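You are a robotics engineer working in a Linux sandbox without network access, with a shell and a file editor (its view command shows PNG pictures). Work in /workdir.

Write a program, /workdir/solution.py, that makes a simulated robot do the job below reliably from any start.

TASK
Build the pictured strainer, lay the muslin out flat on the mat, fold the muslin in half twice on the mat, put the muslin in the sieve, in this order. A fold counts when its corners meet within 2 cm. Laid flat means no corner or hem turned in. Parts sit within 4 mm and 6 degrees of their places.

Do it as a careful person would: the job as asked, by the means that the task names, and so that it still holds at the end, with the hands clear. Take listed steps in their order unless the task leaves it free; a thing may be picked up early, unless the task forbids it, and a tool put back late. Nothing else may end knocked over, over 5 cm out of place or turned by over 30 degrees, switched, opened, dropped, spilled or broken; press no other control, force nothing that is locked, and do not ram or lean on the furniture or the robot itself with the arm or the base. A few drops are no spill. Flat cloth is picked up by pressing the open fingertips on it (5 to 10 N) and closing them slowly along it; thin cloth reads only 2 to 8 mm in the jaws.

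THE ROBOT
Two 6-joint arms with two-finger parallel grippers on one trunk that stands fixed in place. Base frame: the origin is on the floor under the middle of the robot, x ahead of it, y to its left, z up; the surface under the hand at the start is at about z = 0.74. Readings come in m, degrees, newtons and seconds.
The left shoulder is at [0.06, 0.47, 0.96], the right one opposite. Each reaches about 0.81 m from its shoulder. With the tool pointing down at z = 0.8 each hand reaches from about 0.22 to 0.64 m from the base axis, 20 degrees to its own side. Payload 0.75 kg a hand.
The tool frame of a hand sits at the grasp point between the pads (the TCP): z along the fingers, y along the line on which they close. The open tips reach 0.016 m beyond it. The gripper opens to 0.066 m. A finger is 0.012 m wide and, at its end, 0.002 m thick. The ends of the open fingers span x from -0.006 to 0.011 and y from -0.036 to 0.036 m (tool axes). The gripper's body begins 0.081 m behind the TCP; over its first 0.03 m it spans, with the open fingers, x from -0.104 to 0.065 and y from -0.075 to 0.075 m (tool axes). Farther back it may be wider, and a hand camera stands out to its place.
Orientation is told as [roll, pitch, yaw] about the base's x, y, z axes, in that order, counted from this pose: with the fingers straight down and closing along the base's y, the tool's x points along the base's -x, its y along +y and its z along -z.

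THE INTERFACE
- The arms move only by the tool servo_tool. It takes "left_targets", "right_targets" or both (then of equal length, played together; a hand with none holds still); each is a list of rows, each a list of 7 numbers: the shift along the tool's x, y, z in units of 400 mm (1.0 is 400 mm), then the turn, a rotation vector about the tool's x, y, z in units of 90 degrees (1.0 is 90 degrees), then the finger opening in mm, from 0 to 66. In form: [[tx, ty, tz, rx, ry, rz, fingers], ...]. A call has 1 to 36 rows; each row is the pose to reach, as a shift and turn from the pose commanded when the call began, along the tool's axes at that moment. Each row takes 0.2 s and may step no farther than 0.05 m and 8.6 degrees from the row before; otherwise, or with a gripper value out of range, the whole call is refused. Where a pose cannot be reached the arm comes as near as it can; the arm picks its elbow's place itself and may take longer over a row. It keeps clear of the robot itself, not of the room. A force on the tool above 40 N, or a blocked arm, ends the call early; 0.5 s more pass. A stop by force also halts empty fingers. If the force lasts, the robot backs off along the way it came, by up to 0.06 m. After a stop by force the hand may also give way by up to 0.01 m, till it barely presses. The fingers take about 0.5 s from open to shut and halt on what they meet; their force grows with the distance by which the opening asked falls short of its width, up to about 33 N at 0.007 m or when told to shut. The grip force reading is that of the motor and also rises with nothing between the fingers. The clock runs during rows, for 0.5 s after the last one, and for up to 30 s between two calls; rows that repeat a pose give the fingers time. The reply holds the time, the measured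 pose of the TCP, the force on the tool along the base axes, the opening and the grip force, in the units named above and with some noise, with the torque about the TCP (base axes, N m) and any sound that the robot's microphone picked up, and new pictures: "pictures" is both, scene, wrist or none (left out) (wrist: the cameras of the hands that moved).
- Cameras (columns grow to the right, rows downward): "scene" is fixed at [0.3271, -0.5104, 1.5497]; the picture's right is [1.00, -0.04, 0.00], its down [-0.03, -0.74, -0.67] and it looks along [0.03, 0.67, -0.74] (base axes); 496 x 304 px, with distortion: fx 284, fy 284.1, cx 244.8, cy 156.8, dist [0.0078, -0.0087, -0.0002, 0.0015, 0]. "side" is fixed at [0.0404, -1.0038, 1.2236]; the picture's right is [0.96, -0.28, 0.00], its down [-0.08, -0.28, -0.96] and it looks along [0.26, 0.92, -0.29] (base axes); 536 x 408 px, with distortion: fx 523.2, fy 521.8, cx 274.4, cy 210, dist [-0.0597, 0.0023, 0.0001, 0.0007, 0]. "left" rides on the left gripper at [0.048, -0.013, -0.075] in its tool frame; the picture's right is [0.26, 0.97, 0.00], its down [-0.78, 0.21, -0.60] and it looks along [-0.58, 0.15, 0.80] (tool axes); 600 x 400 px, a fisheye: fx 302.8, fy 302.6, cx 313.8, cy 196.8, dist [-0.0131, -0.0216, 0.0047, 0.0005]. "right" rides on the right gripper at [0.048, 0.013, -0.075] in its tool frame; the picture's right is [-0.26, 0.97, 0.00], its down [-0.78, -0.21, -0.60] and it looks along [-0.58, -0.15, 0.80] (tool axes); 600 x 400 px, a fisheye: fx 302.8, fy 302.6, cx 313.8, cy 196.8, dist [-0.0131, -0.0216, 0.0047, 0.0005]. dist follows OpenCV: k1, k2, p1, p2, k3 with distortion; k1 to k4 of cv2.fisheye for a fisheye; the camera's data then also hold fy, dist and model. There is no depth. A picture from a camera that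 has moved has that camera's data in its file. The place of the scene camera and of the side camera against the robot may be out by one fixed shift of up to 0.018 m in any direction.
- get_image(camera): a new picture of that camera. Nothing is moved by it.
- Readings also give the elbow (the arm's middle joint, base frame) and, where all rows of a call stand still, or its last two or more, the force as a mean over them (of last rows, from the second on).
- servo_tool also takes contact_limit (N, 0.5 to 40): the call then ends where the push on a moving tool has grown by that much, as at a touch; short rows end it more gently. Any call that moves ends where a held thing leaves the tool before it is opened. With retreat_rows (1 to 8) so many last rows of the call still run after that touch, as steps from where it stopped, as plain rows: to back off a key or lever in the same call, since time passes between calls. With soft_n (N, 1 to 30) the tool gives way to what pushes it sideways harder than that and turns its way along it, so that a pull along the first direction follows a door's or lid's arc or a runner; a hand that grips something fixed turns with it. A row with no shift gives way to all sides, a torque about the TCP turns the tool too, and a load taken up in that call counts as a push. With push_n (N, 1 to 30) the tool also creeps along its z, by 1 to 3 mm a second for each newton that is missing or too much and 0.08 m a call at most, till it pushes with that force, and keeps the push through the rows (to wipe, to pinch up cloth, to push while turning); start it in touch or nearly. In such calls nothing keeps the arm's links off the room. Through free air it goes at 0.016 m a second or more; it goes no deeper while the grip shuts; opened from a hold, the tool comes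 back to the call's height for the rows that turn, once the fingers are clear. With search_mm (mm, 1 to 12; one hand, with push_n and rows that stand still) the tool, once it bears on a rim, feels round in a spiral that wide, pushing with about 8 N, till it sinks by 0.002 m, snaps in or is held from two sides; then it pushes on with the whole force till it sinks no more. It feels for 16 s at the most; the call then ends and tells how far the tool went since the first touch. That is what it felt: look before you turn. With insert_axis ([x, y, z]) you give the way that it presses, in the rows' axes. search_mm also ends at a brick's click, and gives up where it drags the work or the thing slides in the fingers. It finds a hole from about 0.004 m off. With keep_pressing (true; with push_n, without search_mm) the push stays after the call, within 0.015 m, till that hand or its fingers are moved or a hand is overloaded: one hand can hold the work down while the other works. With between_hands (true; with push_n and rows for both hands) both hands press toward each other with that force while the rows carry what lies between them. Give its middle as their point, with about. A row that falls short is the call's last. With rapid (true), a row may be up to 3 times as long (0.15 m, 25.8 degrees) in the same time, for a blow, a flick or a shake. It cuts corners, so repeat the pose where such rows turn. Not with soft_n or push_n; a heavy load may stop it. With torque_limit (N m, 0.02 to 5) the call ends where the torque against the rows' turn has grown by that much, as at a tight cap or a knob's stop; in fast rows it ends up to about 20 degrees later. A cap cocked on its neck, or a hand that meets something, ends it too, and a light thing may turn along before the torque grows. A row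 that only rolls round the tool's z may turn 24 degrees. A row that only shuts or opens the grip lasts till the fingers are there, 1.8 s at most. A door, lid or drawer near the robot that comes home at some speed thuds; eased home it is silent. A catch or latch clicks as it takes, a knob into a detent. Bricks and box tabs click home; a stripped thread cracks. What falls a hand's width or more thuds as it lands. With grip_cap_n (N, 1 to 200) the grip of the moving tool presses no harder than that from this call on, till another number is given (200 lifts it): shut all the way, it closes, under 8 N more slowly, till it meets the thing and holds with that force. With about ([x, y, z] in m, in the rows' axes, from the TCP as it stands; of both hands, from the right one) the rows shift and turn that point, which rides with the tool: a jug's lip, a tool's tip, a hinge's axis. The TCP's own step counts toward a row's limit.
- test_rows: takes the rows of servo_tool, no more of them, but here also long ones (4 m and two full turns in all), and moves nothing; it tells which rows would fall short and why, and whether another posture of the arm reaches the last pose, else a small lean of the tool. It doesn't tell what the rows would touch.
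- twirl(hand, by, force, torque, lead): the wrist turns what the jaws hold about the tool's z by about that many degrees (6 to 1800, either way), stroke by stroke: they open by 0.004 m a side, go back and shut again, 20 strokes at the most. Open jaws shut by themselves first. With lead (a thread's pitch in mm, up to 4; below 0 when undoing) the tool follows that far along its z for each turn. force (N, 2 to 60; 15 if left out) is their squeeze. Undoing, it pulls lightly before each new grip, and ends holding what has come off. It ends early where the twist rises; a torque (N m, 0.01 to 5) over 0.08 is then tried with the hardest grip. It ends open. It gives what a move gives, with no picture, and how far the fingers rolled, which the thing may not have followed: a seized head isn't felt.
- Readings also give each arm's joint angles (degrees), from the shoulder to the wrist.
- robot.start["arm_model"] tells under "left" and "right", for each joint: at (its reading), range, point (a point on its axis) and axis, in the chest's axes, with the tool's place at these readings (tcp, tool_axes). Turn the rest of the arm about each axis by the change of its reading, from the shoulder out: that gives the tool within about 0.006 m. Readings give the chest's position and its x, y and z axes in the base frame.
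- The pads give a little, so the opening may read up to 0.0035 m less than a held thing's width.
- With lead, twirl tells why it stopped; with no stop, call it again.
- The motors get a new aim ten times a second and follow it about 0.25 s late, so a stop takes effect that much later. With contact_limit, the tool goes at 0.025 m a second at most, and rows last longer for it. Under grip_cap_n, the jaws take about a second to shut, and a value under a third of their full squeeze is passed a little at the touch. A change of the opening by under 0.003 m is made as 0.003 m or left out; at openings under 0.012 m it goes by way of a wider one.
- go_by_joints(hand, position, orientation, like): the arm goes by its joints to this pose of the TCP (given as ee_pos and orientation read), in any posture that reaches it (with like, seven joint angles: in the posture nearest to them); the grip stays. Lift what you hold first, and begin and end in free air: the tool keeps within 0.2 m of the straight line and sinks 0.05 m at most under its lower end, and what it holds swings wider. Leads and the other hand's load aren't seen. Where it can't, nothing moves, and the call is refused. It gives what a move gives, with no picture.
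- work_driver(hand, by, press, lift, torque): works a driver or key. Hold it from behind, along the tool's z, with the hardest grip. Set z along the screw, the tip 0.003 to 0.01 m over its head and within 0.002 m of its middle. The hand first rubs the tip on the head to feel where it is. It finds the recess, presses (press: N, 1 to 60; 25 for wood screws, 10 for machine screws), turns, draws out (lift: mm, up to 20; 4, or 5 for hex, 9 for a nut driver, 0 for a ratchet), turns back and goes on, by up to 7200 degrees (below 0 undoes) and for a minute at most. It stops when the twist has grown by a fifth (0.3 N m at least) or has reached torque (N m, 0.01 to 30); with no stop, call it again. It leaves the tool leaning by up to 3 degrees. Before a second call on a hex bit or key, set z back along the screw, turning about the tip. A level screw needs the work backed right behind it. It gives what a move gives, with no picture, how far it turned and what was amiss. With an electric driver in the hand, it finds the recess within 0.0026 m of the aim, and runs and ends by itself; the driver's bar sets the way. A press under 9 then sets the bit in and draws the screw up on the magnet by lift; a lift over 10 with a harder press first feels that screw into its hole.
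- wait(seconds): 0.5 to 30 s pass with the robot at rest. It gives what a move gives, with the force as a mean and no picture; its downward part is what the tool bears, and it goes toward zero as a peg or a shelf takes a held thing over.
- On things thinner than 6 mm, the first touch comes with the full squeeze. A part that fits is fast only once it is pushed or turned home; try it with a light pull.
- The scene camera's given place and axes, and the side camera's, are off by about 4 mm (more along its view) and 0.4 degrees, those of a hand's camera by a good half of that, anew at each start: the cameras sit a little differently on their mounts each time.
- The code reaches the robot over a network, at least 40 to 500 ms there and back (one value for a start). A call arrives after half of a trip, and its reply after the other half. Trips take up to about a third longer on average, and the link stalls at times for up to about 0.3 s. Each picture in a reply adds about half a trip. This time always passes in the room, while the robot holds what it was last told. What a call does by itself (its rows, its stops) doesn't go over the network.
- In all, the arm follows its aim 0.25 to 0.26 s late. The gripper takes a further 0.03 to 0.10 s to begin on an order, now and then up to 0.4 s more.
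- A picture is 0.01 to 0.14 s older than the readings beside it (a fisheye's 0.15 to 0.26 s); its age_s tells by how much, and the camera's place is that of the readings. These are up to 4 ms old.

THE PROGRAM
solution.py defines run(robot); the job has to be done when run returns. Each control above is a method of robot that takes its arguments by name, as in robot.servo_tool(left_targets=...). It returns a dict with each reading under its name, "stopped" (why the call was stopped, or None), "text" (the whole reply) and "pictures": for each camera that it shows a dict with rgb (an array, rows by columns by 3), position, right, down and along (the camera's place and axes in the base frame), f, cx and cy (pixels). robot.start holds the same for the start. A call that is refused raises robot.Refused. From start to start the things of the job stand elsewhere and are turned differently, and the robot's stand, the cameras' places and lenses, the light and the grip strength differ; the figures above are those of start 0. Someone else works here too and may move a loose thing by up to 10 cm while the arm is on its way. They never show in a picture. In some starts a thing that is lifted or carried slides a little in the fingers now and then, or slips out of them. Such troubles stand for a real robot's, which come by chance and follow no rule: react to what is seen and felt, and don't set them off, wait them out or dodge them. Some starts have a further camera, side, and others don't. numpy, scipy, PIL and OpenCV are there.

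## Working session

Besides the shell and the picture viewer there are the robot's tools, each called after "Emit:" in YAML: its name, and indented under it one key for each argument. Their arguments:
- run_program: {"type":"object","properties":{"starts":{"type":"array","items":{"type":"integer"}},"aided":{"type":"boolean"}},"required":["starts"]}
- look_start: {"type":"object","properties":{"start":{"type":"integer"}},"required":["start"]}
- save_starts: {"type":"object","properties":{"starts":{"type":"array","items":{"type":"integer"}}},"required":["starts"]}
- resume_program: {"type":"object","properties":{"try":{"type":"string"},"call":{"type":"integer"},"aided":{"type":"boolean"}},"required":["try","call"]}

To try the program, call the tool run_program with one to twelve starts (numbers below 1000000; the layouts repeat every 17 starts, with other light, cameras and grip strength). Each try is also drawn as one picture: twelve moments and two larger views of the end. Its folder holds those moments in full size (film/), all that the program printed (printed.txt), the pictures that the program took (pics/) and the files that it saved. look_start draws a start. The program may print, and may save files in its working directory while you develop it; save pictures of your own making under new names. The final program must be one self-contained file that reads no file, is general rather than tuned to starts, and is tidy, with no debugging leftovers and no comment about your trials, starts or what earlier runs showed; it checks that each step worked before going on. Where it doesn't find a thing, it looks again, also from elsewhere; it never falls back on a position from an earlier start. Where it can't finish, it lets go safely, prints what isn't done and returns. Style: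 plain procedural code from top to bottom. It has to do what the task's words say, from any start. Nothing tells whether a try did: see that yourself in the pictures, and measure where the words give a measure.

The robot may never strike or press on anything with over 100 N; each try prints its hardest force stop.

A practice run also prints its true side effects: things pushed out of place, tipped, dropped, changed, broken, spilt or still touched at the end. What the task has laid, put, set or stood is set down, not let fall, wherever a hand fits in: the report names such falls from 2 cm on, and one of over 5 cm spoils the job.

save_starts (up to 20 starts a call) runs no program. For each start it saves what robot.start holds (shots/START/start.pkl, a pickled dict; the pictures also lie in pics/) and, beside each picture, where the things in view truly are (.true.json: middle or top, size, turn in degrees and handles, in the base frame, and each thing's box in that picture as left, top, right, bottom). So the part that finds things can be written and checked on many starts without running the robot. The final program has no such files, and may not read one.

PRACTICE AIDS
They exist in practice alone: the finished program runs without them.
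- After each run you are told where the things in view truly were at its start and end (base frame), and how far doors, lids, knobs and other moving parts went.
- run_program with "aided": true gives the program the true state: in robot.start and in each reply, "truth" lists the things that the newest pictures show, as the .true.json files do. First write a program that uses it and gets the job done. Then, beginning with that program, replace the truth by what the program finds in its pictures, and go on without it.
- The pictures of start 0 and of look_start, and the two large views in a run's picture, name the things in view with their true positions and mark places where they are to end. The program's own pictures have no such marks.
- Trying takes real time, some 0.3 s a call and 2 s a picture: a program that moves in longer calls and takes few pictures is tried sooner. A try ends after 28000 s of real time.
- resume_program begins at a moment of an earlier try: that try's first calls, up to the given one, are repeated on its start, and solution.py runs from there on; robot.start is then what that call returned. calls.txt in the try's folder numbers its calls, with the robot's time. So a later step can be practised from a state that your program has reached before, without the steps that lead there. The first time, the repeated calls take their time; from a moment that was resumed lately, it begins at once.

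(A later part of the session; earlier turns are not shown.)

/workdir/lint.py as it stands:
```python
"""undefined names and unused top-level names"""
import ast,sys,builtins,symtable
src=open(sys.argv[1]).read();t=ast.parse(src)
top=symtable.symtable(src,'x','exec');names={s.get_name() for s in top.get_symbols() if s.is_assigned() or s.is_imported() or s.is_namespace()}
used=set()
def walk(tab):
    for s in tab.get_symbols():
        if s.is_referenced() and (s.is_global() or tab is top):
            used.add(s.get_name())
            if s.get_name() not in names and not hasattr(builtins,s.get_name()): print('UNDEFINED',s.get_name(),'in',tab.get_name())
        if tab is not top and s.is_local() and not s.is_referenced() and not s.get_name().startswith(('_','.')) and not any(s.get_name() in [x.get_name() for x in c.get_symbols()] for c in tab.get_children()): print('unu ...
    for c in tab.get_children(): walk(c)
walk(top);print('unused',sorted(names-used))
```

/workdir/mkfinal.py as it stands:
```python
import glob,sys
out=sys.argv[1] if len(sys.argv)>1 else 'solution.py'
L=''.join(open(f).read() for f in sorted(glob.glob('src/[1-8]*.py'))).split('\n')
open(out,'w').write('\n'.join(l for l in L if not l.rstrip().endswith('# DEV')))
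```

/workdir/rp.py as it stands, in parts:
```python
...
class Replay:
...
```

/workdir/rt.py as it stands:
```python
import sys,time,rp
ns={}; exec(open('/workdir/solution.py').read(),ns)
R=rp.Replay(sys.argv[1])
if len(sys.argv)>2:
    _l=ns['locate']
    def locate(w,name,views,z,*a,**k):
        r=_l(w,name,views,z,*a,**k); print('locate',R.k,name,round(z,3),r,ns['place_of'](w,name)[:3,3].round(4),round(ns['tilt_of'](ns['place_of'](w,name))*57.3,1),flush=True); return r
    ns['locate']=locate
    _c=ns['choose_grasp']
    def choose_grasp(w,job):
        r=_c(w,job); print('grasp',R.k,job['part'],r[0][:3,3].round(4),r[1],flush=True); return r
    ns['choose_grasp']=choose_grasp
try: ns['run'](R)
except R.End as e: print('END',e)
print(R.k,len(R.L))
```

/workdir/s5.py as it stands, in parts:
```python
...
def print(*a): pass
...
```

```bash
cd /workdir && (timeout 280 python3 rt.py 045_start105 > rt105.txt 2>&1; cat rt105.txt) & (timeout 280 python3 rt.py 045_start108 > rt108.txt 2>&1; cat rt108.txt); wait; grep -E "F2 |turn \(|zone|overhang|Could|shut" runs/045_start105/log.txt | cut -c1-150 | sed -n 1,60p
```

```text
Done after 334 s: build the strainer
END diverged at 141: get_image vs servo_tool
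141 345
Done after 410 s: build the strainer
Done after 814 s: lay the muslin out flat
Done after 918 s: fold it in half
Could not fold it in half again; beginning again with the muslin
END end
365 365
[133 383.8] shut right 0.0019 [-1.6721  1.4863  0.572 ] [1.1 1.4 4.9]
[144 422.6] shut left 0.0015 [ 4.0809  6.2784 -0.1339] [3.3 1.  7.2]
[144 422.6] shut right 0.0022 [ 0.9619 -3.9678  0.1157] [-1.3 -1.5  6.1]
[159 467.2] shut left 0.0019 [2.4863 4.8412 0.4224] [2.1 1.1 7.5]
[159 467.2] shut right 0.0015 [-4.2528 -2.408  -0.208 ] [-4.4 -7.3  8.9]
[187 554.8] shut left 0.0048 [1.7197 0.2515 0.238 ] [-1.3  0.7  1.8]
[187 554.8] shut right 0.003 [-0.9949 -0.8543  0.5322] [-0.1  0.4  0.5]
[202 604.4] overhang left [  5.9 -17.3]
[202 604.4] overhang right [0.6 0.8]
[207 620.0] overhang left [ 1.3 -0.7]
[207 620.0] overhang right [4.3 4.1]
[213 638.9] overhang left [ 3.4 -2.8]
[213 638.9] overhang right [13.5  1.5]
[219 657.5] overhang left [ 3.4 -2.7]
[219 657.5] overhang right [2.2 1.8]
[225 678.6] turn (-0.008, 0.027, 0.027, 0.0027) 0.6 -0.86 [0.7 0.8 0. ]
[225 678.6] F2 before    L2   3 -11  1 | U2  -8   2  1 | U1-245   6  3 | L1-247   4  1 | spread 247 planar 247
[231 696.9] shut left 0.0022 [-7.4469 -3.6751 -1.1855] [-2.2  2.6  3. ]
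[232 699.1] F2 pinched   L2   3 -12  1 | U2 -10   4  1 | U1-235  -6 38 | L1-239   3  1 | spread 239 planar 239
[233 701.9] F2 lifted    L2   3 -12  1 | U2 -10   4  1 | U1-194  -7 80 | L1-241   3  1 | spread 241 planar 241
[234 701.9] zone 319 269
[240 720.3] F2 seen      L2   3 -12  1 | U2 -10   4  1 | U1-253   4  6 | L1-245   4  0 | spread 253 planar 253
[240 720.3] turn (-0.008, 0.033, 0.033, 0.0027) 0.6 -0.86 [0.7 0.8 0. ]
[240 720.3] F2 before    L2   3 -12  1 | U2 -10   4  1 | U1-253   4  6 | L1-245   4  0 | spread 253 planar 253
[245 736.8] shut left 0.0022 [-5.2688 -1.4786 -1.1705] [-5.2  6.   2.4]
[246 739.0] F2 pinched   L2   3 -12  1 | U2 -15   7  1 | U1-229 -10 22 | L1-231  -3  1 | spread 231 planar 231
[247 741.8] F2 lifted    L2   3 -12  1 | U2 -15   7  1 | U1-191  -5 62 | L1-233  -1  1 | spread 233 planar 233
[248 741.8] zone 319 245
[254 760.4] F2 seen      L2   3 -12  1 | U2 -15   7  1 | U1-229   1  4 | L1-235   0  1 | spread 235 planar 235
[254 760.4] turn (-0.008, 0.036, 0.036, 0.0027) 0.6 -0.86 [0.6 0.8 0. ]
[254 760.4] F2 before    L2   2 -14  1 | U2 -15   7  1 | U1-229   4  4 | L1-235   3  1 | spread 235 planar 235
[260 778.6] shut left 0.0019 [-5.6514 -4.3998 -1.0508] [ 0.3 -6.5  5.8]
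[261 780.8] F2 pinched   L2   2 -14  1 | U2 -16   8  1 | U1-218   1 35 | L1-210   8  1 | spread 220 planar 218
[262 783.4] F2 lifted    L2   2 -14  1 | U2 -16   8  1 | U1-179   0 71 | L1-210   8  1 | spread 210 planar 210
[263 783.4] zone 320 260
[267 792.6] Could not fold it in half again; beginning again with the muslin
[272 821.6] shut left 0.0022 [-5.3822 -0.3646  0.8927] [-4.8  1.4  2.1]
[272 821.6] shut right 0.0067 [ 0.0555 -0.1071  1.2277] [ 1.8  3.2 11.3]
[285 869.4] shut left 0.0015 [-5.7136  2.8027 -1.2612] [-5.2  4.4  9.8]
[285 869.4] shut right 0.0033 [-0.1059 -0.4764  0.2942] [ 0.7  0.4 10.2]
[300 915.3] shut left 0.0048 [-4.552   4.3069 -1.2561] [-4.1  6.3 13.8]
[300 915.3] shut right 0.003 [ 4.3683 -3.3518  1.0731] [ 2.6 -0.3  4.9]
[309 930.8] shut left 0.0019 [-4.8139  2.6658 -1.2469] [-4.2  5.3 11.7]
[335 1013.0] shut left 0.0019 [-5.0828 -2.1953 -2.2612] [ 0.  -4.1 11.7]
[335 1013.0] shut right 0.0019 [-0.023  -2.4031  0.3159] [ 1.3 -1.6  5.5]
```

```bash
cd /workdir && cat > rt2.py <<'E'
import sys,time,rp,numpy as np
ns={}; exec(open('/workdir/solution.py').read(),ns)
R=rp.Replay(sys.argv[1])
_p=ns['plan_second_fold']
def plan(w,cloth,ends,style):
    for s in ns['END_SCOOPS']:
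        p=_p(w,cloth,ends,s); print(s,None if p is None else (round(p['cost'],2),round(p['back'],2),p['grasp']['sweep'],p['grasp']['way'].round(2),(ns['tip_of'](p['route'][-1])-p['end']['corner']).round(3), [round(ns['tip_of'](T)[2]-.744,3) for T in p['route']]),flush=True)
    raise R.End('ok')
ns['plan_second_fold']=plan
try: ns['run'](R)
except R.End as e: print('END',e)
E
(timeout 200 python3 rt2.py 045_start102 > a.txt 2>&1) & (timeout 200 python3 rt2.py 045_start109 > b.txt 2>&1); wait; cat a.txt b.txt | cut -c1-250
```

```text
Done after 407 s: build the strainer
Done after 593 s: lay the muslin out flat
Done after 695 s: fold it in half
(-0.008, 0.027, 0.027, 0.0027) (np.float64(-0.79), np.float64(0.6), 0.0, array([0.63, 0.78, 0.  ]), array([ 0.023, -0.037,  0.01 ]), [np.float64(0.027), np.float64(0.049), np.float64(0.067), np.float64(0.079), np.float64(0.083), np.float64(0.08), np.
(-0.008, 0.035, 0.035, 0.0038) (np.float64(-0.79), np.float64(0.6), 4.0, array([0.63, 0.78, 0.  ]), array([ 0.018, -0.043,  0.01 ]), [np.float64(0.025), np.float64(0.046), np.float64(0.062), np.float64(0.073), np.float64(0.077), np.float64(0.075), np
(-0.008, 0.04, 0.04, 0.0048) (np.float64(-0.79), np.float64(0.6), 4.0, array([0.63, 0.78, 0.  ]), array([ 0.015, -0.047,  0.01 ]), [np.float64(0.024), np.float64(0.043), np.float64(0.059), np.float64(0.069), np.float64(0.074), np.float64(0.071), np.f
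END ok
Done after 349 s: build the strainer
Done after 577 s: lay the muslin out flat
Done after 677 s: fold it in half
(-0.008, 0.027, 0.027, 0.0027) (np.float64(-0.89), np.float64(0.6), 0.0, array([0.65, 0.76, 0.  ]), array([ 0.023, -0.036,  0.009]), [np.float64(0.026), np.float64(0.049), np.float64(0.067), np.float64(0.079), np.float64(0.083), np.float64(0.08), np.
(-0.008, 0.035, 0.035, 0.0038) (np.float64(-0.89), np.float64(0.6), 4.0, array([0.65, 0.76, 0.  ]), array([ 0.018, -0.043,  0.009]), [np.float64(0.024), np.float64(0.045), np.float64(0.062), np.float64(0.073), np.float64(0.077), np.float64(0.074), np
(-0.008, 0.04, 0.04, 0.0048) (np.float64(-0.89), np.float64(0.6), 4.0, array([0.65, 0.76, 0.  ]), array([ 0.015, -0.047,  0.009]), [np.float64(0.023), np.float64(0.043), np.float64(0.059), np.float64(0.069), np.float64(0.073), np.float64(0.071), np.f
END ok
```

```bash
cd /workdir && rm -rf src_046 && cp -r src src_046 && python3 mkfinal.py && python3 lint.py solution.py | grep -E "UNDEF|^unused \["; cp solution.py solution_046.py; wc -l solution.py; grep -n "DEV\|truth\|open(\|pickle\|imwrite\|checkpoint\|cloth_state" solution.py; grep -n "print(" solution.py; sed -n 1,30p solution.py
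```

```text
unused ['run']
2431 solution.py
1230:def footprint(name, place, step=0.01):
1240:    aside = max(asides, key=lambda T: min([0.02] + [beyond_block(block, footprint(name, T)).min() for block in taller]))
1241:    swept = np.vstack([footprint(name, between(aside, seat, share)) for share in np.linspace(0, 1, 25)])
2349:    print("Done after %.0f s: %s" % (w["reply"]["t"], w["left to do"].pop(0)))
2361:    w["cloth_limit"] = footprint("base", place_of(w, "base"))[:, 1].min()
2385:        print("Could not %s; beginning again with the muslin" % w["left to do"][0])
2426:        print("Stopped:", trouble)
2430:        print("The hands could not be parked:", trouble)
2431:    print("Not done: " + "; ".join(w["left to do"]) if w["left to do"] else "All done.")
import itertools

import cv2
import numpy as np

TABLE, TABLE_EDGE = 0.74, 0.222
HANDS = ("left", "right")
SIDES = {"left": 1.0, "right": -1.0}
DOWN = np.diag([-1.0, 1.0, -1.0])
UP = np.array([0.0, 0.0, 1.0])


class GiveUp(Exception):
    """A step cannot be finished."""


# ---------------------------------------------------------------- poses

def rot(vector):
    return cv2.Rodrigues(np.asarray(vector, float))[0]


def rotvec(R):
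    skew = np.array([R[2, 1] - R[1, 2], R[0, 2] - R[2, 0], R[1, 0] - R[0, 1]]) / 2
    sine, cosine = np.linalg.norm(skew), (np.trace(R) - 1) / 2
    if cosine < -0.99:
        return cv2.Rodrigues(np.ascontiguousarray(R))[0].ravel()
    return skew * np.arctan2(sine, cosine) / max(sine, 1e-15)
```

Emit:
run_program:
  starts: [111,112,113,114,115,116,117,118,119,120,121,122]
  aided: false

```text
start 111: the program ran to its end; ended at 2494 s after 812 calls; force stops 0; side effects: none; picture: runs/046_start111/film.png
truly, at the start (base frame, m): strainer base middle [0.334, 0.371, 0.748], turned -91.0 degrees; drip dish middle [0.575, 0.546, 0.76], turned -89.0 degrees; catch can middle [0.492, 0.58, 0.774], turned -89.0 degrees; strainer post middle [0.507, 0.695, 0.81], turned -89.0 degrees; strainer post middle [0.507, 0.65, 0.81], turned -89.0 degrees; strainer post middle [0.567, 0.696, 0.81], turned -89.0 degrees; strainer post middle [0.567, 0.651, 0.81], turned -89.0 degrees; tin hopper middle [0.324, 0.645, 0.784], turned -79.0 degrees; sieve middle [0.54, 0.351, 0.757], turned -93.0 degrees; muslin middle [0.555, -0.253, 0.754], its own corners [[0.544, -0.183, 0.741], [0.49, -0.228, 0.741], [0.584, -0.291, 0.767], [0.629, -0.221, 0.741]], 22% lying open; mat top [0.424, 0.059, 0.744], turned -97.0 degrees; sieve top [0.54, 0.351, 0.744], turned -93.0 degrees; mat middle [0.424, 0.059, 0.742], turned -97.0 degrees; hopper board middle [0.324, 0.645, 0.772], turned -79.0 degrees; leg board middle [0.538, 0.61, 0.75], turned -89.0 degrees
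truly, at the end (base frame, m): strainer base middle [0.334, 0.371, 0.748], turned -91.0 degrees; drip dish middle [0.334, 0.371, 0.756], turned -88.0 degrees; catch can middle [0.334, 0.37, 0.774], turned -86.0 degrees; strainer post middle [0.275, 0.478, 0.806], turned -73.0 degrees; strainer post middle [0.274, 0.266, 0.806], turned -105.0 degrees; strainer post middle [0.396, 0.476, 0.806], turned -76.0 degrees; strainer post middle [0.393, 0.265, 0.806], turned -107.0 degrees; tin hopper middle [0.334, 0.372, 0.836], turned -91.0 degrees; sieve middle [0.334, 0.371, 0.876], turned -91.0 degrees; muslin middle [0.474, 0.105, 0.75], its own corners [[0.495, 0.178, 0.745], [0.478, 0.173, 0.749], [0.451, 0.182, 0.762], [0.47, 0.177, 0.745]], 28% lying open; mat top [0.421, 0.064, 0.744], turned -98.0 degrees; sieve top [0.334, 0.371, 0.863], turned -91.0 degrees; mat middle [0.421, 0.064, 0.742], turned -98.0 degrees; hopper board middle [0.324, 0.645, 0.772], turned -79.0 degrees
Done after 546 s: build the strainer
Done after 1208 s: lay the muslin out flat
Done after 1343 s: fold it in half
Done after 1426 s: fold it in half again
Could not put it in the sieve; beginning again with the muslin
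Done after 1810 s: lay the muslin out flat
Done after 1946 s: fold it in half
Done after 2029 s: fold it in half again
Could not put it in the sieve; beginning again with the muslin
Done after 2266 s: lay the muslin out flat
Done after 2397 s: fold it in half
Done after 2480 s: fold it in half again
Could not put it in the sieve; beginning again with the muslin
Stopped: the time allowed for the muslin is up
Not done: lay the muslin out flat; fold it in half; fold it in half again; put it in the sieve

start 112: the program ran to its end; ended at 767 s after 276 calls; force stops 0; side effects: none; picture: runs/046_start112/film.png
truly, at the start (base frame, m): strainer base middle [0.316, 0.353, 0.748], turned -96.0 degrees; drip dish middle [0.576, 0.545, 0.76], turned -90.0 degrees; catch can middle [0.494, 0.58, 0.774], turned -90.0 degrees; strainer post middle [0.51, 0.695, 0.81], turned -90.0 degrees; strainer post middle [0.51, 0.65, 0.81], turned -90.0 degrees; strainer post middle [0.57, 0.695, 0.81], turned -90.0 degrees; strainer post middle [0.57, 0.65, 0.81], turned -90.0 degrees; tin hopper middle [0.343, 0.636, 0.784], turned -88.0 degrees; sieve middle [0.588, 0.359, 0.757], turned -87.0 degrees; muslin middle [0.555, -0.253, 0.754], its own corners [[0.544, -0.183, 0.741], [0.49, -0.228, 0.741], [0.584, -0.291, 0.767], [0.629, -0.221, 0.741]], 22% lying open; mat top [0.388, 0.019, 0.744], turned -101.0 degrees; sieve top [0.588, 0.359, 0.744], turned -87.0 degrees; mat middle [0.388, 0.019, 0.742], turned -101.0 degrees; hopper board middle [0.343, 0.636, 0.772], turned -88.0 degrees; leg board middle [0.54, 0.61, 0.75], turned -90.0 degrees
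truly, at the end (base frame, m): strainer base middle [0.316, 0.353, 0.748], turned -96.0 degrees; drip dish middle [0.316, 0.354, 0.756], turned -89.0 degrees; catch can middle [0.317, 0.354, 0.774], turned -88.0 degrees; strainer post middle [0.267, 0.464, 0.806], turned -91.0 degrees; strainer post middle [0.246, 0.254, 0.806], turned -89.0 degrees; strainer post middle [0.387, 0.453, 0.806], turned -88.0 degrees; strainer post middle [0.365, 0.242, 0.806], turned -90.0 degrees; tin hopper middle [0.317, 0.354, 0.836], turned -96.0 degrees; sieve middle [0.317, 0.354, 0.876], turned -96.0 degrees; muslin middle [0.309, 0.346, 0.871], its own corners [[0.273, 0.412, 0.865], [0.275, 0.409, 0.865], [0.279, 0.41, 0.864], [0.266, 0.406, 0.868]], 23% lying open; mat top [0.384, 0.014, 0.744], turned -101.0 degrees; sieve top [0.317, 0.354, 0.863], turned -96.0 degrees; hopper board middle [0.343, 0.636, 0.772], turned -88.0 degrees; mat middle [0.384, 0.014, 0.742], turned -101.0 degrees
Done after 342 s: build the strainer
Done after 511 s: lay the muslin out flat
Done after 608 s: fold it in half
Done after 684 s: fold it in half again
Done after 760 s: put it in the sieve
All done.

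start 113: the program ran to its end; ended at 1374 s after 443 calls; force stops 1, the hardest at 40 N; side effects: none; picture: runs/046_start113/film.png
truly, at the start (base frame, m): strainer base middle [0.317, 0.343, 0.748], turned -87.0 degrees; drip dish middle [0.597, 0.551, 0.76], turned -85.0 degrees; catch can middle [0.512, 0.578, 0.774], turned -85.0 degrees; strainer post middle [0.517, 0.694, 0.81], turned -85.0 degrees; strainer post middle [0.522, 0.649, 0.81], turned -85.0 degrees; strainer post middle [0.577, 0.7, 0.81], turned -85.0 degrees; strainer post middle [0.581, 0.655, 0.81], turned -85.0 degrees; tin hopper middle [0.341, 0.636, 0.784], turned -94.0 degrees; sieve middle [0.539, 0.364, 0.757], turned -79.0 degrees; muslin middle [0.555, -0.253, 0.754], its own corners [[0.544, -0.183, 0.741], [0.49, -0.228, 0.741], [0.584, -0.291, 0.767], [0.629, -0.221, 0.741]], 22% lying open; mat top [0.423, 0.035, 0.744], turned -88.0 degrees; sieve top [0.539, 0.364, 0.744], turned -79.0 degrees; mat middle [0.423, 0.035, 0.742], turned -88.0 degrees; hopper board middle [0.341, 0.636, 0.772], turned -94.0 degrees; yellow t-shirt middle [0.542, 0.881, 0.773], its own corners (two of the hem, then the upper outer ends) [[0.557, 0.925, 0.741], [0.562, 0.87, 0.741], [0.561, 0.782, 0.741], [0.491, 0.926, 0.741]], the middle of its top edge [0.54, 0.851, 0.797], 19% lying open
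truly, at the end (base frame, m): strainer base middle [0.318, 0.343, 0.748], turned -87.0 degrees; drip dish middle [0.317, 0.344, 0.756], turned -80.0 degrees; catch can middle [0.318, 0.344, 0.774], turned -82.0 degrees; strainer post middle [0.263, 0.235, 0.806], turned -85.0 degrees; strainer post middle [0.253, 0.446, 0.806], turned -85.0 degrees; strainer post middle [0.383, 0.241, 0.806], turned -86.0 degrees; strainer post middle [0.372, 0.452, 0.806], turned -83.0 degrees; tin hopper middle [0.317, 0.344, 0.836], turned -87.0 degrees; sieve middle [0.316, 0.343, 0.876], turned -87.0 degrees; muslin middle [0.308, 0.343, 0.871], its own corners [[0.255, 0.373, 0.866], [0.255, 0.383, 0.863], [0.263, 0.408, 0.866], [0.264, 0.402, 0.874]], 25% lying open; mat top [0.42, 0.033, 0.744], turned -88.0 degrees; sieve top [0.316, 0.343, 0.863], turned -87.0 degrees; hopper board middle [0.341, 0.636, 0.772], turned -94.0 degrees; mat middle [0.42, 0.033, 0.742], turned -88.0 degrees
Done after 334 s: build the strainer
Done after 702 s: lay the muslin out flat
Could not fold it in half; beginning again with the muslin
Done after 1029 s: lay the muslin out flat
Done after 1152 s: fold it in half
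Done after 1222 s: fold it in half again
Could not put it in the sieve; beginning again with the muslin
Stopped: cannot find the muslin
Not done: lay the muslin out flat; fold it in half; fold it in half again; put it in the sieve

start 114: the program ran to its end; ended at 2433 s after 832 calls; force stops 0; side effects: none; picture: runs/046_start114/film.png
truly, at the start (base frame, m): strainer base middle [0.32, 0.392, 0.748], turned -89.0 degrees; drip dish middle [0.57, 0.553, 0.76], turned -90.0 degrees; catch can middle [0.488, 0.588, 0.774], turned -90.0 degrees; strainer post middle [0.504, 0.703, 0.81], turned -90.0 degrees; strainer post middle [0.504, 0.658, 0.81], turned -90.0 degrees; strainer post middle [0.564, 0.703, 0.81], turned -90.0 degrees; strainer post middle [0.564, 0.658, 0.81], turned -90.0 degrees; tin hopper middle [0.338, 0.663, 0.784], turned -88.0 degrees; sieve middle [0.56, 0.37, 0.757], turned -89.0 degrees; muslin middle [0.555, -0.253, 0.754], its own corners [[0.544, -0.183, 0.741], [0.49, -0.228, 0.741], [0.584, -0.291, 0.767], [0.629, -0.221, 0.741]], 22% lying open; mat top [0.439, 0.06, 0.744], turned -70.0 degrees; sieve top [0.56, 0.37, 0.744], turned -89.0 degrees; mat middle [0.439, 0.06, 0.742], turned -70.0 degrees; hopper board middle [0.338, 0.663, 0.772], turned -88.0 degrees; leg board middle [0.534, 0.618, 0.75], turned -90.0 degrees
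truly, at the end (base frame, m): strainer base middle [0.32, 0.392, 0.748], turned -89.0 degrees; drip dish middle [0.32, 0.393, 0.756], turned -90.0 degrees; catch can middle [0.321, 0.393, 0.774], turned -91.0 degrees; strainer post middle [0.258, 0.498, 0.806], turned -101.0 degrees; strainer post middle [0.261, 0.286, 0.806], turned -104.0 degrees; strainer post middle [0.378, 0.499, 0.806], turned -74.0 degrees; strainer post middle [0.381, 0.288, 0.806], turned -98.0 degrees; tin hopper middle [0.32, 0.392, 0.836], turned -89.0 degrees; sieve middle [0.32, 0.392, 0.876], turned -89.0 degrees; muslin middle [0.432, 0.08, 0.747], its own corners [[0.574, -0.015, 0.746], [0.337, -0.058, 0.749], [0.295, 0.177, 0.749], [0.492, 0.181, 0.748]], 91% lying open; mat top [0.438, 0.057, 0.744], turned -70.0 degrees; sieve top [0.32, 0.392, 0.863], turned -89.0 degrees; mat middle [0.438, 0.057, 0.742], turned -70.0 degrees; hopper board middle [0.338, 0.663, 0.772], turned -88.0 degrees
Done after 330 s: build the strainer
Done after 581 s: lay the muslin out flat
Done after 722 s: fold it in half
Done after 817 s: fold it in half again
Could not put it in the sieve; beginning again with the muslin
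Done after 1399 s: lay the muslin out flat
Done after 1520 s: fold it in half
Done after 1627 s: fold it in half again
Could not put it in the sieve; beginning again with the muslin
Stopped: the time allowed for the muslin is up
Not done: lay the muslin out flat; fold it in half; fold it in half again; put it in the sieve

start 115: the program ran to its end; ended at 878 s after 319 calls; force stops 0; side effects: none; picture: runs/046_start115/film.png
truly, at the start (base frame, m): strainer base middle [0.315, 0.342, 0.748], turned -91.0 degrees; drip dish middle [0.577, 0.543, 0.76], turned -91.0 degrees; catch can middle [0.495, 0.579, 0.774], turned -91.0 degrees; strainer post middle [0.513, 0.694, 0.81], turned -91.0 degrees; strainer post middle [0.512, 0.649, 0.81], turned -91.0 degrees; strainer post middle [0.573, 0.693, 0.81], turned -91.0 degrees; strainer post middle [0.572, 0.648, 0.81], turned -91.0 degrees; tin hopper middle [0.316, 0.659, 0.784], turned -83.0 degrees; sieve middle [0.575, 0.348, 0.757], turned -87.0 degrees; muslin middle [0.555, -0.253, 0.754], its own corners [[0.544, -0.183, 0.741], [0.49, -0.228, 0.741], [0.584, -0.291, 0.767], [0.629, -0.221, 0.741]], 22% lying open; mat top [0.403, 0.031, 0.744], turned -98.0 degrees; sieve top [0.575, 0.348, 0.744], turned -87.0 degrees; mat middle [0.403, 0.031, 0.742], turned -98.0 degrees; hopper board middle [0.316, 0.659, 0.772], turned -83.0 degrees; leg board middle [0.542, 0.608, 0.75], turned -91.0 degrees
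truly, at the end (base frame, m): strainer base middle [0.315, 0.342, 0.748], turned -91.0 degrees; drip dish middle [0.316, 0.341, 0.756], turned -89.0 degrees; catch can middle [0.317, 0.34, 0.774], turned -89.0 degrees; strainer post middle [0.258, 0.449, 0.806], turned -94.0 degrees; strainer post middle [0.254, 0.237, 0.806], turned -90.0 degrees; strainer post middle [0.378, 0.447, 0.806], turned -89.0 degrees; strainer post middle [0.374, 0.234, 0.806], turned -93.0 degrees; tin hopper middle [0.317, 0.341, 0.836], turned -91.0 degrees; sieve middle [0.317, 0.343, 0.876], turned -92.0 degrees; muslin middle [0.316, 0.337, 0.868], its own corners [[0.265, 0.399, 0.864], [0.262, 0.399, 0.864], [0.264, 0.374, 0.863], [0.269, 0.402, 0.864]], 25% lying open; mat top [0.403, 0.031, 0.744], turned -98.0 degrees; sieve top [0.317, 0.343, 0.863], turned -92.0 degrees; mat middle [0.403, 0.031, 0.742], turned -98.0 degrees; hopper board middle [0.316, 0.659, 0.772], turned -83.0 degrees
Done after 404 s: build the strainer
Done after 567 s: lay the muslin out flat
Done after 691 s: fold it in half
Done after 794 s: fold it in half again
Done after 872 s: put it in the sieve
All done.

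start 116: the program ran to its end; ended at 966 s after 345 calls; force stops 0; side effects: none; picture: runs/046_start116/film.png
truly, at the start (base frame, m): strainer base middle [0.327, 0.362, 0.748], turned -87.0 degrees; drip dish middle [0.574, 0.537, 0.76], turned -90.0 degrees; catch can middle [0.492, 0.571, 0.774], turned -90.0 degrees; strainer post middle [0.507, 0.686, 0.81], turned -90.0 degrees; strainer post middle [0.507, 0.641, 0.81], turned -90.0 degrees; strainer post middle [0.567, 0.687, 0.81], turned -90.0 degrees; strainer post middle [0.567, 0.642, 0.81], turned -90.0 degrees; tin hopper middle [0.341, 0.628, 0.784], turned -91.0 degrees; sieve middle [0.58, 0.375, 0.757], turned -86.0 degrees; muslin middle [0.555, -0.253, 0.754], its own corners [[0.544, -0.183, 0.741], [0.49, -0.228, 0.741], [0.584, -0.291, 0.767], [0.629, -0.221, 0.741]], 22% lying open; mat top [0.408, 0.027, 0.744], turned -69.0 degrees; sieve top [0.58, 0.375, 0.744], turned -86.0 degrees; mat middle [0.408, 0.027, 0.742], turned -69.0 degrees; hopper board middle [0.341, 0.628, 0.772], turned -91.0 degrees; leg board middle [0.537, 0.601, 0.75], turned -90.0 degrees
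truly, at the end (base frame, m): strainer base middle [0.327, 0.362, 0.748], turned -87.0 degrees; drip dish middle [0.328, 0.362, 0.756], turned -91.0 degrees; catch can middle [0.329, 0.362, 0.774], turned -87.0 degrees; strainer post middle [0.263, 0.465, 0.806], turned -102.0 degrees; strainer post middle [0.273, 0.253, 0.806], turned -89.0 degrees; strainer post middle [0.382, 0.47, 0.806], turned -88.0 degrees; strainer post middle [0.393, 0.259, 0.806], turned -81.0 degrees; tin hopper middle [0.329, 0.362, 0.836], turned -87.0 degrees; sieve middle [0.327, 0.362, 0.876], turned -87.0 degrees; muslin middle [0.326, 0.357, 0.867], its own corners [[0.272, 0.411, 0.878], [0.271, 0.403, 0.873], [0.269, 0.415, 0.866], [0.282, 0.409, 0.864]], 26% lying open; mat top [0.408, 0.028, 0.744], turned -70.0 degrees; sieve top [0.327, 0.362, 0.863], turned -87.0 degrees; hopper board middle [0.341, 0.628, 0.772], turned -91.0 degrees; mat middle [0.408, 0.028, 0.742], turned -70.0 degrees
Done after 431 s: build the strainer
Done after 690 s: lay the muslin out flat
Done after 794 s: fold it in half
Done after 883 s: fold it in half again
Done after 959 s: put it in the sieve
All done.

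start 117: the program ran to its end; ended at 770 s after 283 calls; force stops 0; side effects: none; picture: runs/046_start117/film.png
truly, at the start (base frame, m): strainer base middle [0.298, 0.375, 0.748], turned -90.0 degrees; drip dish middle [0.572, 0.547, 0.76], turned -94.0 degrees; catch can middle [0.492, 0.588, 0.774], turned -94.0 degrees; strainer post middle [0.515, 0.701, 0.81], turned -94.0 degrees; strainer post middle [0.512, 0.656, 0.81], turned -94.0 degrees; strainer post middle [0.575, 0.698, 0.81], turned -94.0 degrees; strainer post middle [0.572, 0.653, 0.81], turned -94.0 degrees; tin hopper middle [0.327, 0.644, 0.784], turned -88.0 degrees; sieve middle [0.576, 0.348, 0.757], turned -93.0 degrees; muslin middle [0.555, -0.253, 0.754], its own corners [[0.544, -0.183, 0.741], [0.49, -0.228, 0.741], [0.584, -0.291, 0.767], [0.629, -0.221, 0.741]], 22% lying open; mat top [0.409, 0.026, 0.744], turned -83.0 degrees; sieve top [0.576, 0.348, 0.744], turned -93.0 degrees; mat middle [0.409, 0.026, 0.742], turned -83.0 degrees; hopper board middle [0.327, 0.644, 0.772], turned -88.0 degrees; yellow t-shirt middle [0.542, 0.881, 0.773], its own corners (two of the hem, then the upper outer ends) [[0.557, 0.925, 0.741], [0.562, 0.87, 0.741], [0.561, 0.782, 0.741], [0.491, 0.926, 0.741]], the middle of its top edge [0.54, 0.851, 0.797], 19% lying open
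truly, at the end (base frame, m): strainer base middle [0.298, 0.375, 0.748], turned -90.0 degrees; drip dish middle [0.3, 0.374, 0.756], turned -92.0 degrees; catch can middle [0.298, 0.376, 0.774], turned -90.0 degrees; strainer post middle [0.239, 0.481, 0.806], turned -95.0 degrees; strainer post middle [0.238, 0.269, 0.806], turned -93.0 degrees; strainer post middle [0.359, 0.48, 0.806], turned -95.0 degrees; strainer post middle [0.358, 0.269, 0.806], turned -94.0 degrees; tin hopper middle [0.298, 0.374, 0.836], turned -90.0 degrees; sieve middle [0.298, 0.374, 0.876], turned -90.0 degrees; muslin middle [0.285, 0.367, 0.867], its own corners [[0.233, 0.422, 0.865], [0.235, 0.425, 0.869], [0.241, 0.426, 0.873], [0.237, 0.427, 0.864]], 25% lying open; mat top [0.406, 0.021, 0.744], turned -83.0 degrees; sieve top [0.298, 0.374, 0.863], turned -90.0 degrees; hopper board middle [0.327, 0.644, 0.772], turned -88.0 degrees; mat middle [0.406, 0.021, 0.742], turned -83.0 degrees
Done after 345 s: build the strainer
Done after 495 s: lay the muslin out flat
Done after 609 s: fold it in half
Done after 694 s: fold it in half again
Done after 764 s: put it in the sieve
All done.

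start 118: the program ran to its end; ended at 1112 s after 400 calls; force stops 0; side effects: none; picture: runs/046_start118/film.png
truly, at the start (base frame, m): strainer base middle [0.327, 0.392, 0.748], turned -84.0 degrees; drip dish middle [0.582, 0.536, 0.76], turned -94.0 degrees; catch can middle [0.503, 0.577, 0.774], turned -94.0 degrees; strainer post middle [0.528, 0.69, 0.81], turned -94.0 degrees; strainer post middle [0.525, 0.645, 0.81], turned -94.0 degrees; strainer post middle [0.588, 0.686, 0.81], turned -94.0 degrees; strainer post middle [0.584, 0.641, 0.81], turned -94.0 degrees; tin hopper middle [0.331, 0.672, 0.784], turned -85.0 degrees; sieve middle [0.546, 0.359, 0.757], turned -88.0 degrees; muslin middle [0.555, -0.253, 0.754], its own corners [[0.544, -0.183, 0.741], [0.49, -0.228, 0.741], [0.584, -0.291, 0.767], [0.629, -0.221, 0.741]], 22% lying open; mat top [0.433, 0.052, 0.744], turned -97.0 degrees; sieve top [0.546, 0.359, 0.744], turned -88.0 degrees; mat middle [0.433, 0.052, 0.742], turned -97.0 degrees; hopper board middle [0.331, 0.672, 0.772], turned -85.0 degrees
truly, at the end (base frame, m): strainer base middle [0.327, 0.392, 0.748], turned -84.0 degrees; drip dish middle [0.328, 0.392, 0.756], turned -97.0 degrees; catch can middle [0.328, 0.393, 0.774], turned -93.0 degrees; strainer post middle [0.256, 0.491, 0.806], turned -93.0 degrees; strainer post middle [0.279, 0.281, 0.806], turned -94.0 degrees; strainer post middle [0.376, 0.504, 0.806], turned -95.0 degrees; strainer post middle [0.398, 0.293, 0.806], turned -95.0 degrees; tin hopper middle [0.328, 0.392, 0.836], turned -84.0 degrees; sieve middle [0.33, 0.392, 0.876], turned -84.0 degrees; muslin middle [0.338, 0.405, 0.871], its own corners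 [[0.395, 0.457, 0.864], [0.374, 0.441, 0.863], [0.383, 0.463, 0.864], [0.395, 0.462, 0.863]], 24% lying open; mat top [0.429, 0.054, 0.744], turned -98.0 degrees; sieve top [0.33, 0.392, 0.863], turned -84.0 degrees; mat middle [0.429, 0.054, 0.742], turned -98.0 degrees; hopper board middle [0.331, 0.672, 0.772], turned -85.0 degrees
Done after 350 s: build the strainer
Done after 709 s: lay the muslin out flat
Could not fold it in half; beginning again with the muslin
Done after 852 s: lay the muslin out flat
Done after 956 s: fold it in half
Done after 1025 s: fold it in half again
Done after 1106 s: put it in the sieve
All done.

start 119: the program ran to its end; ended at 982 s after 324 calls; force stops 0; side effects: none; picture: runs/046_start119/film.png
truly, at the start (base frame, m): strainer base middle [0.334, 0.348, 0.748], turned -89.0 degrees; drip dish middle [0.591, 0.543, 0.76], turned -85.0 degrees; catch can middle [0.506, 0.57, 0.774], turned -85.0 degrees; strainer post middle [0.512, 0.686, 0.81], turned -85.0 degrees; strainer post middle [0.516, 0.642, 0.81], turned -85.0 degrees; strainer post middle [0.572, 0.692, 0.81], turned -85.0 degrees; strainer post middle [0.576, 0.647, 0.81], turned -85.0 degrees; tin hopper middle [0.332, 0.662, 0.784], turned -89.0 degrees; sieve middle [0.544, 0.367, 0.757], turned -97.0 degrees; muslin middle [0.555, -0.253, 0.754], its own corners [[0.544, -0.183, 0.741], [0.49, -0.228, 0.741], [0.584, -0.291, 0.767], [0.629, -0.221, 0.741]], 22% lying open; mat top [0.409, 0.009, 0.744], turned -74.0 degrees; sieve top [0.544, 0.367, 0.744], turned -97.0 degrees; mat middle [0.409, 0.009, 0.742], turned -74.0 degrees; leg board middle [0.549, 0.604, 0.75], turned -85.0 degrees; hopper board middle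 [0.332, 0.662, 0.772], turned -89.0 degrees
truly, at the end (base frame, m): strainer base middle [0.334, 0.348, 0.748], turned -89.0 degrees; drip dish middle [0.334, 0.348, 0.756], turned -82.0 degrees; catch can middle [0.334, 0.349, 0.774], turned -82.0 degrees; strainer post middle [0.276, 0.241, 0.806], turned -84.0 degrees; strainer post middle [0.272, 0.453, 0.806], turned -84.0 degrees; strainer post middle [0.396, 0.244, 0.806], turned -87.0 degrees; strainer post middle [0.391, 0.456, 0.806], turned -86.0 degrees; tin hopper middle [0.334, 0.348, 0.836], turned -89.0 degrees; sieve middle [0.335, 0.348, 0.876], turned -88.0 degrees; muslin middle [0.324, 0.337, 0.869], its own corners [[0.273, 0.399, 0.87], [0.274, 0.4, 0.869], [0.272, 0.376, 0.865], [0.275, 0.375, 0.864]], 25% lying open; mat top [0.409, 0.009, 0.744], turned -74.0 degrees; sieve top [0.335, 0.348, 0.863], turned -88.0 degrees; hopper board middle [0.332, 0.662, 0.772], turned -89.0 degrees
Done after 370 s: build the strainer
Done after 635 s: lay the muslin out flat
Done after 743 s: fold it in half
Done after 826 s: fold it in half again
Could not put it in the sieve; beginning again with the muslin
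Stopped: cannot find the muslin
Not done: lay the muslin out flat; fold it in half; fold it in half again; put it in the sieve

start 120: the program ran to its end; ended at 1084 s after 348 calls; force stops 0; side effects: none; picture: runs/046_start120/film.png
truly, at the start (base frame, m): strainer base middle [0.338, 0.353, 0.748], turned -87.0 degrees; drip dish middle [0.583, 0.548, 0.76], turned -91.0 degrees; catch can middle [0.502, 0.585, 0.774], turned -91.0 degrees; strainer post middle [0.521, 0.7, 0.81], turned -91.0 degrees; strainer post middle [0.52, 0.655, 0.81], turned -91.0 degrees; strainer post middle [0.581, 0.699, 0.81], turned -91.0 degrees; strainer post middle [0.58, 0.654, 0.81], turned -91.0 degrees; tin hopper middle [0.335, 0.661, 0.784], turned -85.0 degrees; sieve middle [0.57, 0.355, 0.757], turned -97.0 degrees; muslin middle [0.555, -0.253, 0.754], its own corners [[0.544, -0.183, 0.741], [0.49, -0.228, 0.741], [0.584, -0.291, 0.767], [0.629, -0.221, 0.741]], 22% lying open; mat top [0.404, 0.049, 0.744], turned -87.0 degrees; sieve top [0.57, 0.355, 0.744], turned -97.0 degrees; mat middle [0.404, 0.049, 0.742], turned -87.0 degrees; hopper board middle [0.335, 0.661, 0.772], turned -85.0 degrees; yellow t-shirt middle [0.542, 0.881, 0.773], its own corners (two of the hem, then the upper outer ends) [[0.557, 0.925, 0.741], [0.562, 0.87, 0.741], [0.561, 0.782, 0.741], [0.491, 0.926, 0.741]], the middle of its top edge [0.54, 0.851, 0.797], 19% lying open
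truly, at the end (base frame, m): strainer base middle [0.338, 0.353, 0.748], turned -87.0 degrees; drip dish middle [0.339, 0.352, 0.756], turned -89.0 degrees; catch can middle [0.339, 0.353, 0.774], turned -91.0 degrees; strainer post middle [0.273, 0.455, 0.806], turned -94.0 degrees; strainer post middle [0.285, 0.244, 0.806], turned -79.0 degrees; strainer post middle [0.393, 0.461, 0.806], turned -93.0 degrees; strainer post middle [0.404, 0.25, 0.806], turned -92.0 degrees; tin hopper middle [0.338, 0.351, 0.836], turned -87.0 degrees; sieve middle [0.338, 0.352, 0.876], turned -86.0 degrees; muslin middle [0.336, 0.345, 0.868], its own corners [[0.277, 0.398, 0.87], [0.288, 0.38, 0.864], [0.28, 0.403, 0.863], [0.276, 0.401, 0.864]], 25% lying open; mat top [0.405, 0.05, 0.744], turned -87.0 degrees; sieve top [0.338, 0.352, 0.863], turned -86.0 degrees; mat middle [0.405, 0.05, 0.742], turned -87.0 degrees; hopper board middle [0.335, 0.661, 0.772], turned -85.0 degrees
Done after 368 s: build the strainer
Done after 774 s: lay the muslin out flat
Done after 904 s: fold it in half
Done after 995 s: fold it in half again
Done after 1077 s: put it in the sieve
All done.

start 121: the program ran to its end; ended at 333 s after 92 calls; force stops 0; side effects: none; picture: runs/046_start121/film.png
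truly, at the start (base frame, m): strainer base middle [0.298, 0.404, 0.748], turned -93.0 degrees; drip dish middle [0.596, 0.55, 0.76], turned -85.0 degrees; catch can middle [0.511, 0.578, 0.774], turned -85.0 degrees; strainer post middle [0.517, 0.694, 0.81], turned -85.0 degrees; strainer post middle [0.521, 0.649, 0.81], turned -85.0 degrees; strainer post middle [0.577, 0.699, 0.81], turned -85.0 degrees; strainer post middle [0.581, 0.654, 0.81], turned -85.0 degrees; tin hopper middle [0.342, 0.697, 0.784], turned -93.0 degrees; sieve middle [0.535, 0.376, 0.757], turned -98.0 degrees; muslin middle [0.555, -0.253, 0.754], its own corners [[0.544, -0.183, 0.741], [0.49, -0.228, 0.741], [0.584, -0.291, 0.767], [0.629, -0.221, 0.741]], 22% lying open; mat top [0.41, 0.046, 0.744], turned -109.0 degrees; sieve top [0.535, 0.376, 0.744], turned -98.0 degrees; mat middle [0.41, 0.046, 0.742], turned -109.0 degrees; hopper board middle [0.342, 0.697, 0.772], turned -93.0 degrees; yellow t-shirt middle [0.542, 0.881, 0.773], its own corners (two of the hem, then the upper outer ends) [[0.557, 0.925, 0.741], [0.562, 0.87, 0.741], [0.561, 0.782, 0.741], [0.491, 0.926, 0.741]], the middle of its top edge [0.54, 0.851, 0.797], 19% lying open
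truly, at the end (base frame, m): strainer base middle [0.298, 0.404, 0.748], turned -93.0 degrees; drip dish middle [0.299, 0.404, 0.756], turned -80.0 degrees; catch can middle [0.3, 0.405, 0.774], turned -83.0 degrees; strainer post middle [0.266, 0.245, 0.749], turned -89.0 degrees; strainer post middle [0.521, 0.649, 0.81], turned -85.0 degrees; strainer post middle [0.577, 0.699, 0.81], turned -85.0 degrees; strainer post middle [0.581, 0.654, 0.81], turned -85.0 degrees; tin hopper middle [0.342, 0.697, 0.784], turned -93.0 degrees; sieve middle [0.535, 0.376, 0.757], turned -98.0 degrees; muslin middle [0.555, -0.253, 0.754], its own corners [[0.544, -0.183, 0.741], [0.49, -0.228, 0.741], [0.584, -0.291, 0.767], [0.629, -0.221, 0.741]], 22% lying open; mat top [0.41, 0.046, 0.744], turned -109.0 degrees; sieve top [0.535, 0.376, 0.744], turned -98.0 degrees; mat middle [0.41, 0.046, 0.742], turned -109.0 degrees
Stopped: cannot find the post 2 again
Not done: build the strainer; lay the muslin out flat; fold it in half; fold it in half again; put it in the sieve

start 122: the program ran to its end; ended at 1180 s after 368 calls; force stops 0; side effects: none; picture: runs/046_start122/film.png
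truly, at the start (base frame, m): strainer base middle [0.322, 0.379, 0.748], turned -101.0 degrees; drip dish middle [0.576, 0.545, 0.76], turned -90.0 degrees; catch can middle [0.494, 0.58, 0.774], turned -90.0 degrees; strainer post middle [0.51, 0.695, 0.81], turned -90.0 degrees; strainer post middle [0.51, 0.65, 0.81], turned -90.0 degrees; strainer post middle [0.57, 0.695, 0.81], turned -90.0 degrees; strainer post middle [0.57, 0.65, 0.81], turned -90.0 degrees; tin hopper middle [0.322, 0.697, 0.784], turned -91.0 degrees; sieve middle [0.553, 0.385, 0.757], turned -94.0 degrees; muslin middle [0.555, -0.253, 0.754], its own corners [[0.544, -0.183, 0.741], [0.49, -0.228, 0.741], [0.584, -0.291, 0.767], [0.629, -0.221, 0.741]], 22% lying open; mat top [0.428, 0.028, 0.744], turned -97.0 degrees; sieve top [0.553, 0.385, 0.744], turned -94.0 degrees; mat middle [0.428, 0.028, 0.742], turned -97.0 degrees; hopper board middle [0.322, 0.697, 0.772], turned -91.0 degrees; leg board middle [0.54, 0.61, 0.75], turned -90.0 degrees
truly, at the end (base frame, m): strainer base middle [0.322, 0.379, 0.748], turned -101.0 degrees; drip dish middle [0.322, 0.379, 0.756], turned -90.0 degrees; catch can middle [0.323, 0.378, 0.774], turned -88.0 degrees; strainer post middle [0.283, 0.494, 0.806], turned -90.0 degrees; strainer post middle [0.244, 0.286, 0.806], turned -90.0 degrees; strainer post middle [0.401, 0.472, 0.806], turned -91.0 degrees; strainer post middle [0.361, 0.264, 0.806], turned -92.0 degrees; tin hopper middle [0.323, 0.378, 0.836], turned -101.0 degrees; sieve middle [0.323, 0.378, 0.876], turned -101.0 degrees; muslin middle [0.323, 0.383, 0.867], its own corners [[0.281, 0.454, 0.868], [0.293, 0.451, 0.87], [0.277, 0.44, 0.864], [0.281, 0.45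, 0.864]], 26% lying open; mat top [0.43, 0.03, 0.744], turned -97.0 degrees; sieve top [0.323, 0.378, 0.863], turned -101.0 degrees; mat middle [0.43, 0.03, 0.742], turned -97.0 degrees
Done after 378 s: build the strainer
Done after 820 s: lay the muslin out flat
Done after 995 s: fold it in half
Done after 1089 s: fold it in half again
Done after 1172 s: put it in the sieve
All done.
```

```bash
cd /workdir && for s in 111 114 113 119 121; do ls runs/046_start$s | tr '\n' ' '; ls runs/046_start$s/pics | wc -l; done; tail -25 runs/046_start121/calls.txt | cut -c1-220
```

```text
calls.txt film film.png pics printed.txt solution.py 430
calls.txt film film.png pics printed.txt solution.py 346
calls.txt film film.png pics printed.txt solution.py 280
calls.txt film film.png pics printed.txt solution.py 254
calls.txt film film.png pics printed.txt solution.py 84
68 206.5 s servo_tool
69 208.4 s servo_tool
70 210.8 s servo_tool
71 213.0 s servo_tool
72 214.5 s servo_tool
73 216.9 s servo_tool
74 217.2 s get_image
75 220.3 s servo_tool
76 224.4 s servo_tool
77 227.1 s servo_tool
78 231.3 s servo_tool
79 238.4 s servo_tool
80 243.8 s servo_tool
81 251.5 s servo_tool
82 257.5 s servo_tool
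83 264.4 s servo_tool
84 271.8 s servo_tool
85 277.3 s servo_tool
86 285.7 s servo_tool
87 295.7 s servo_tool
88 303.0 s servo_tool
89 309.2 s servo_tool
90 317.5 s servo_tool
91 326.7 s servo_tool
92 332.8 s servo_tool
```

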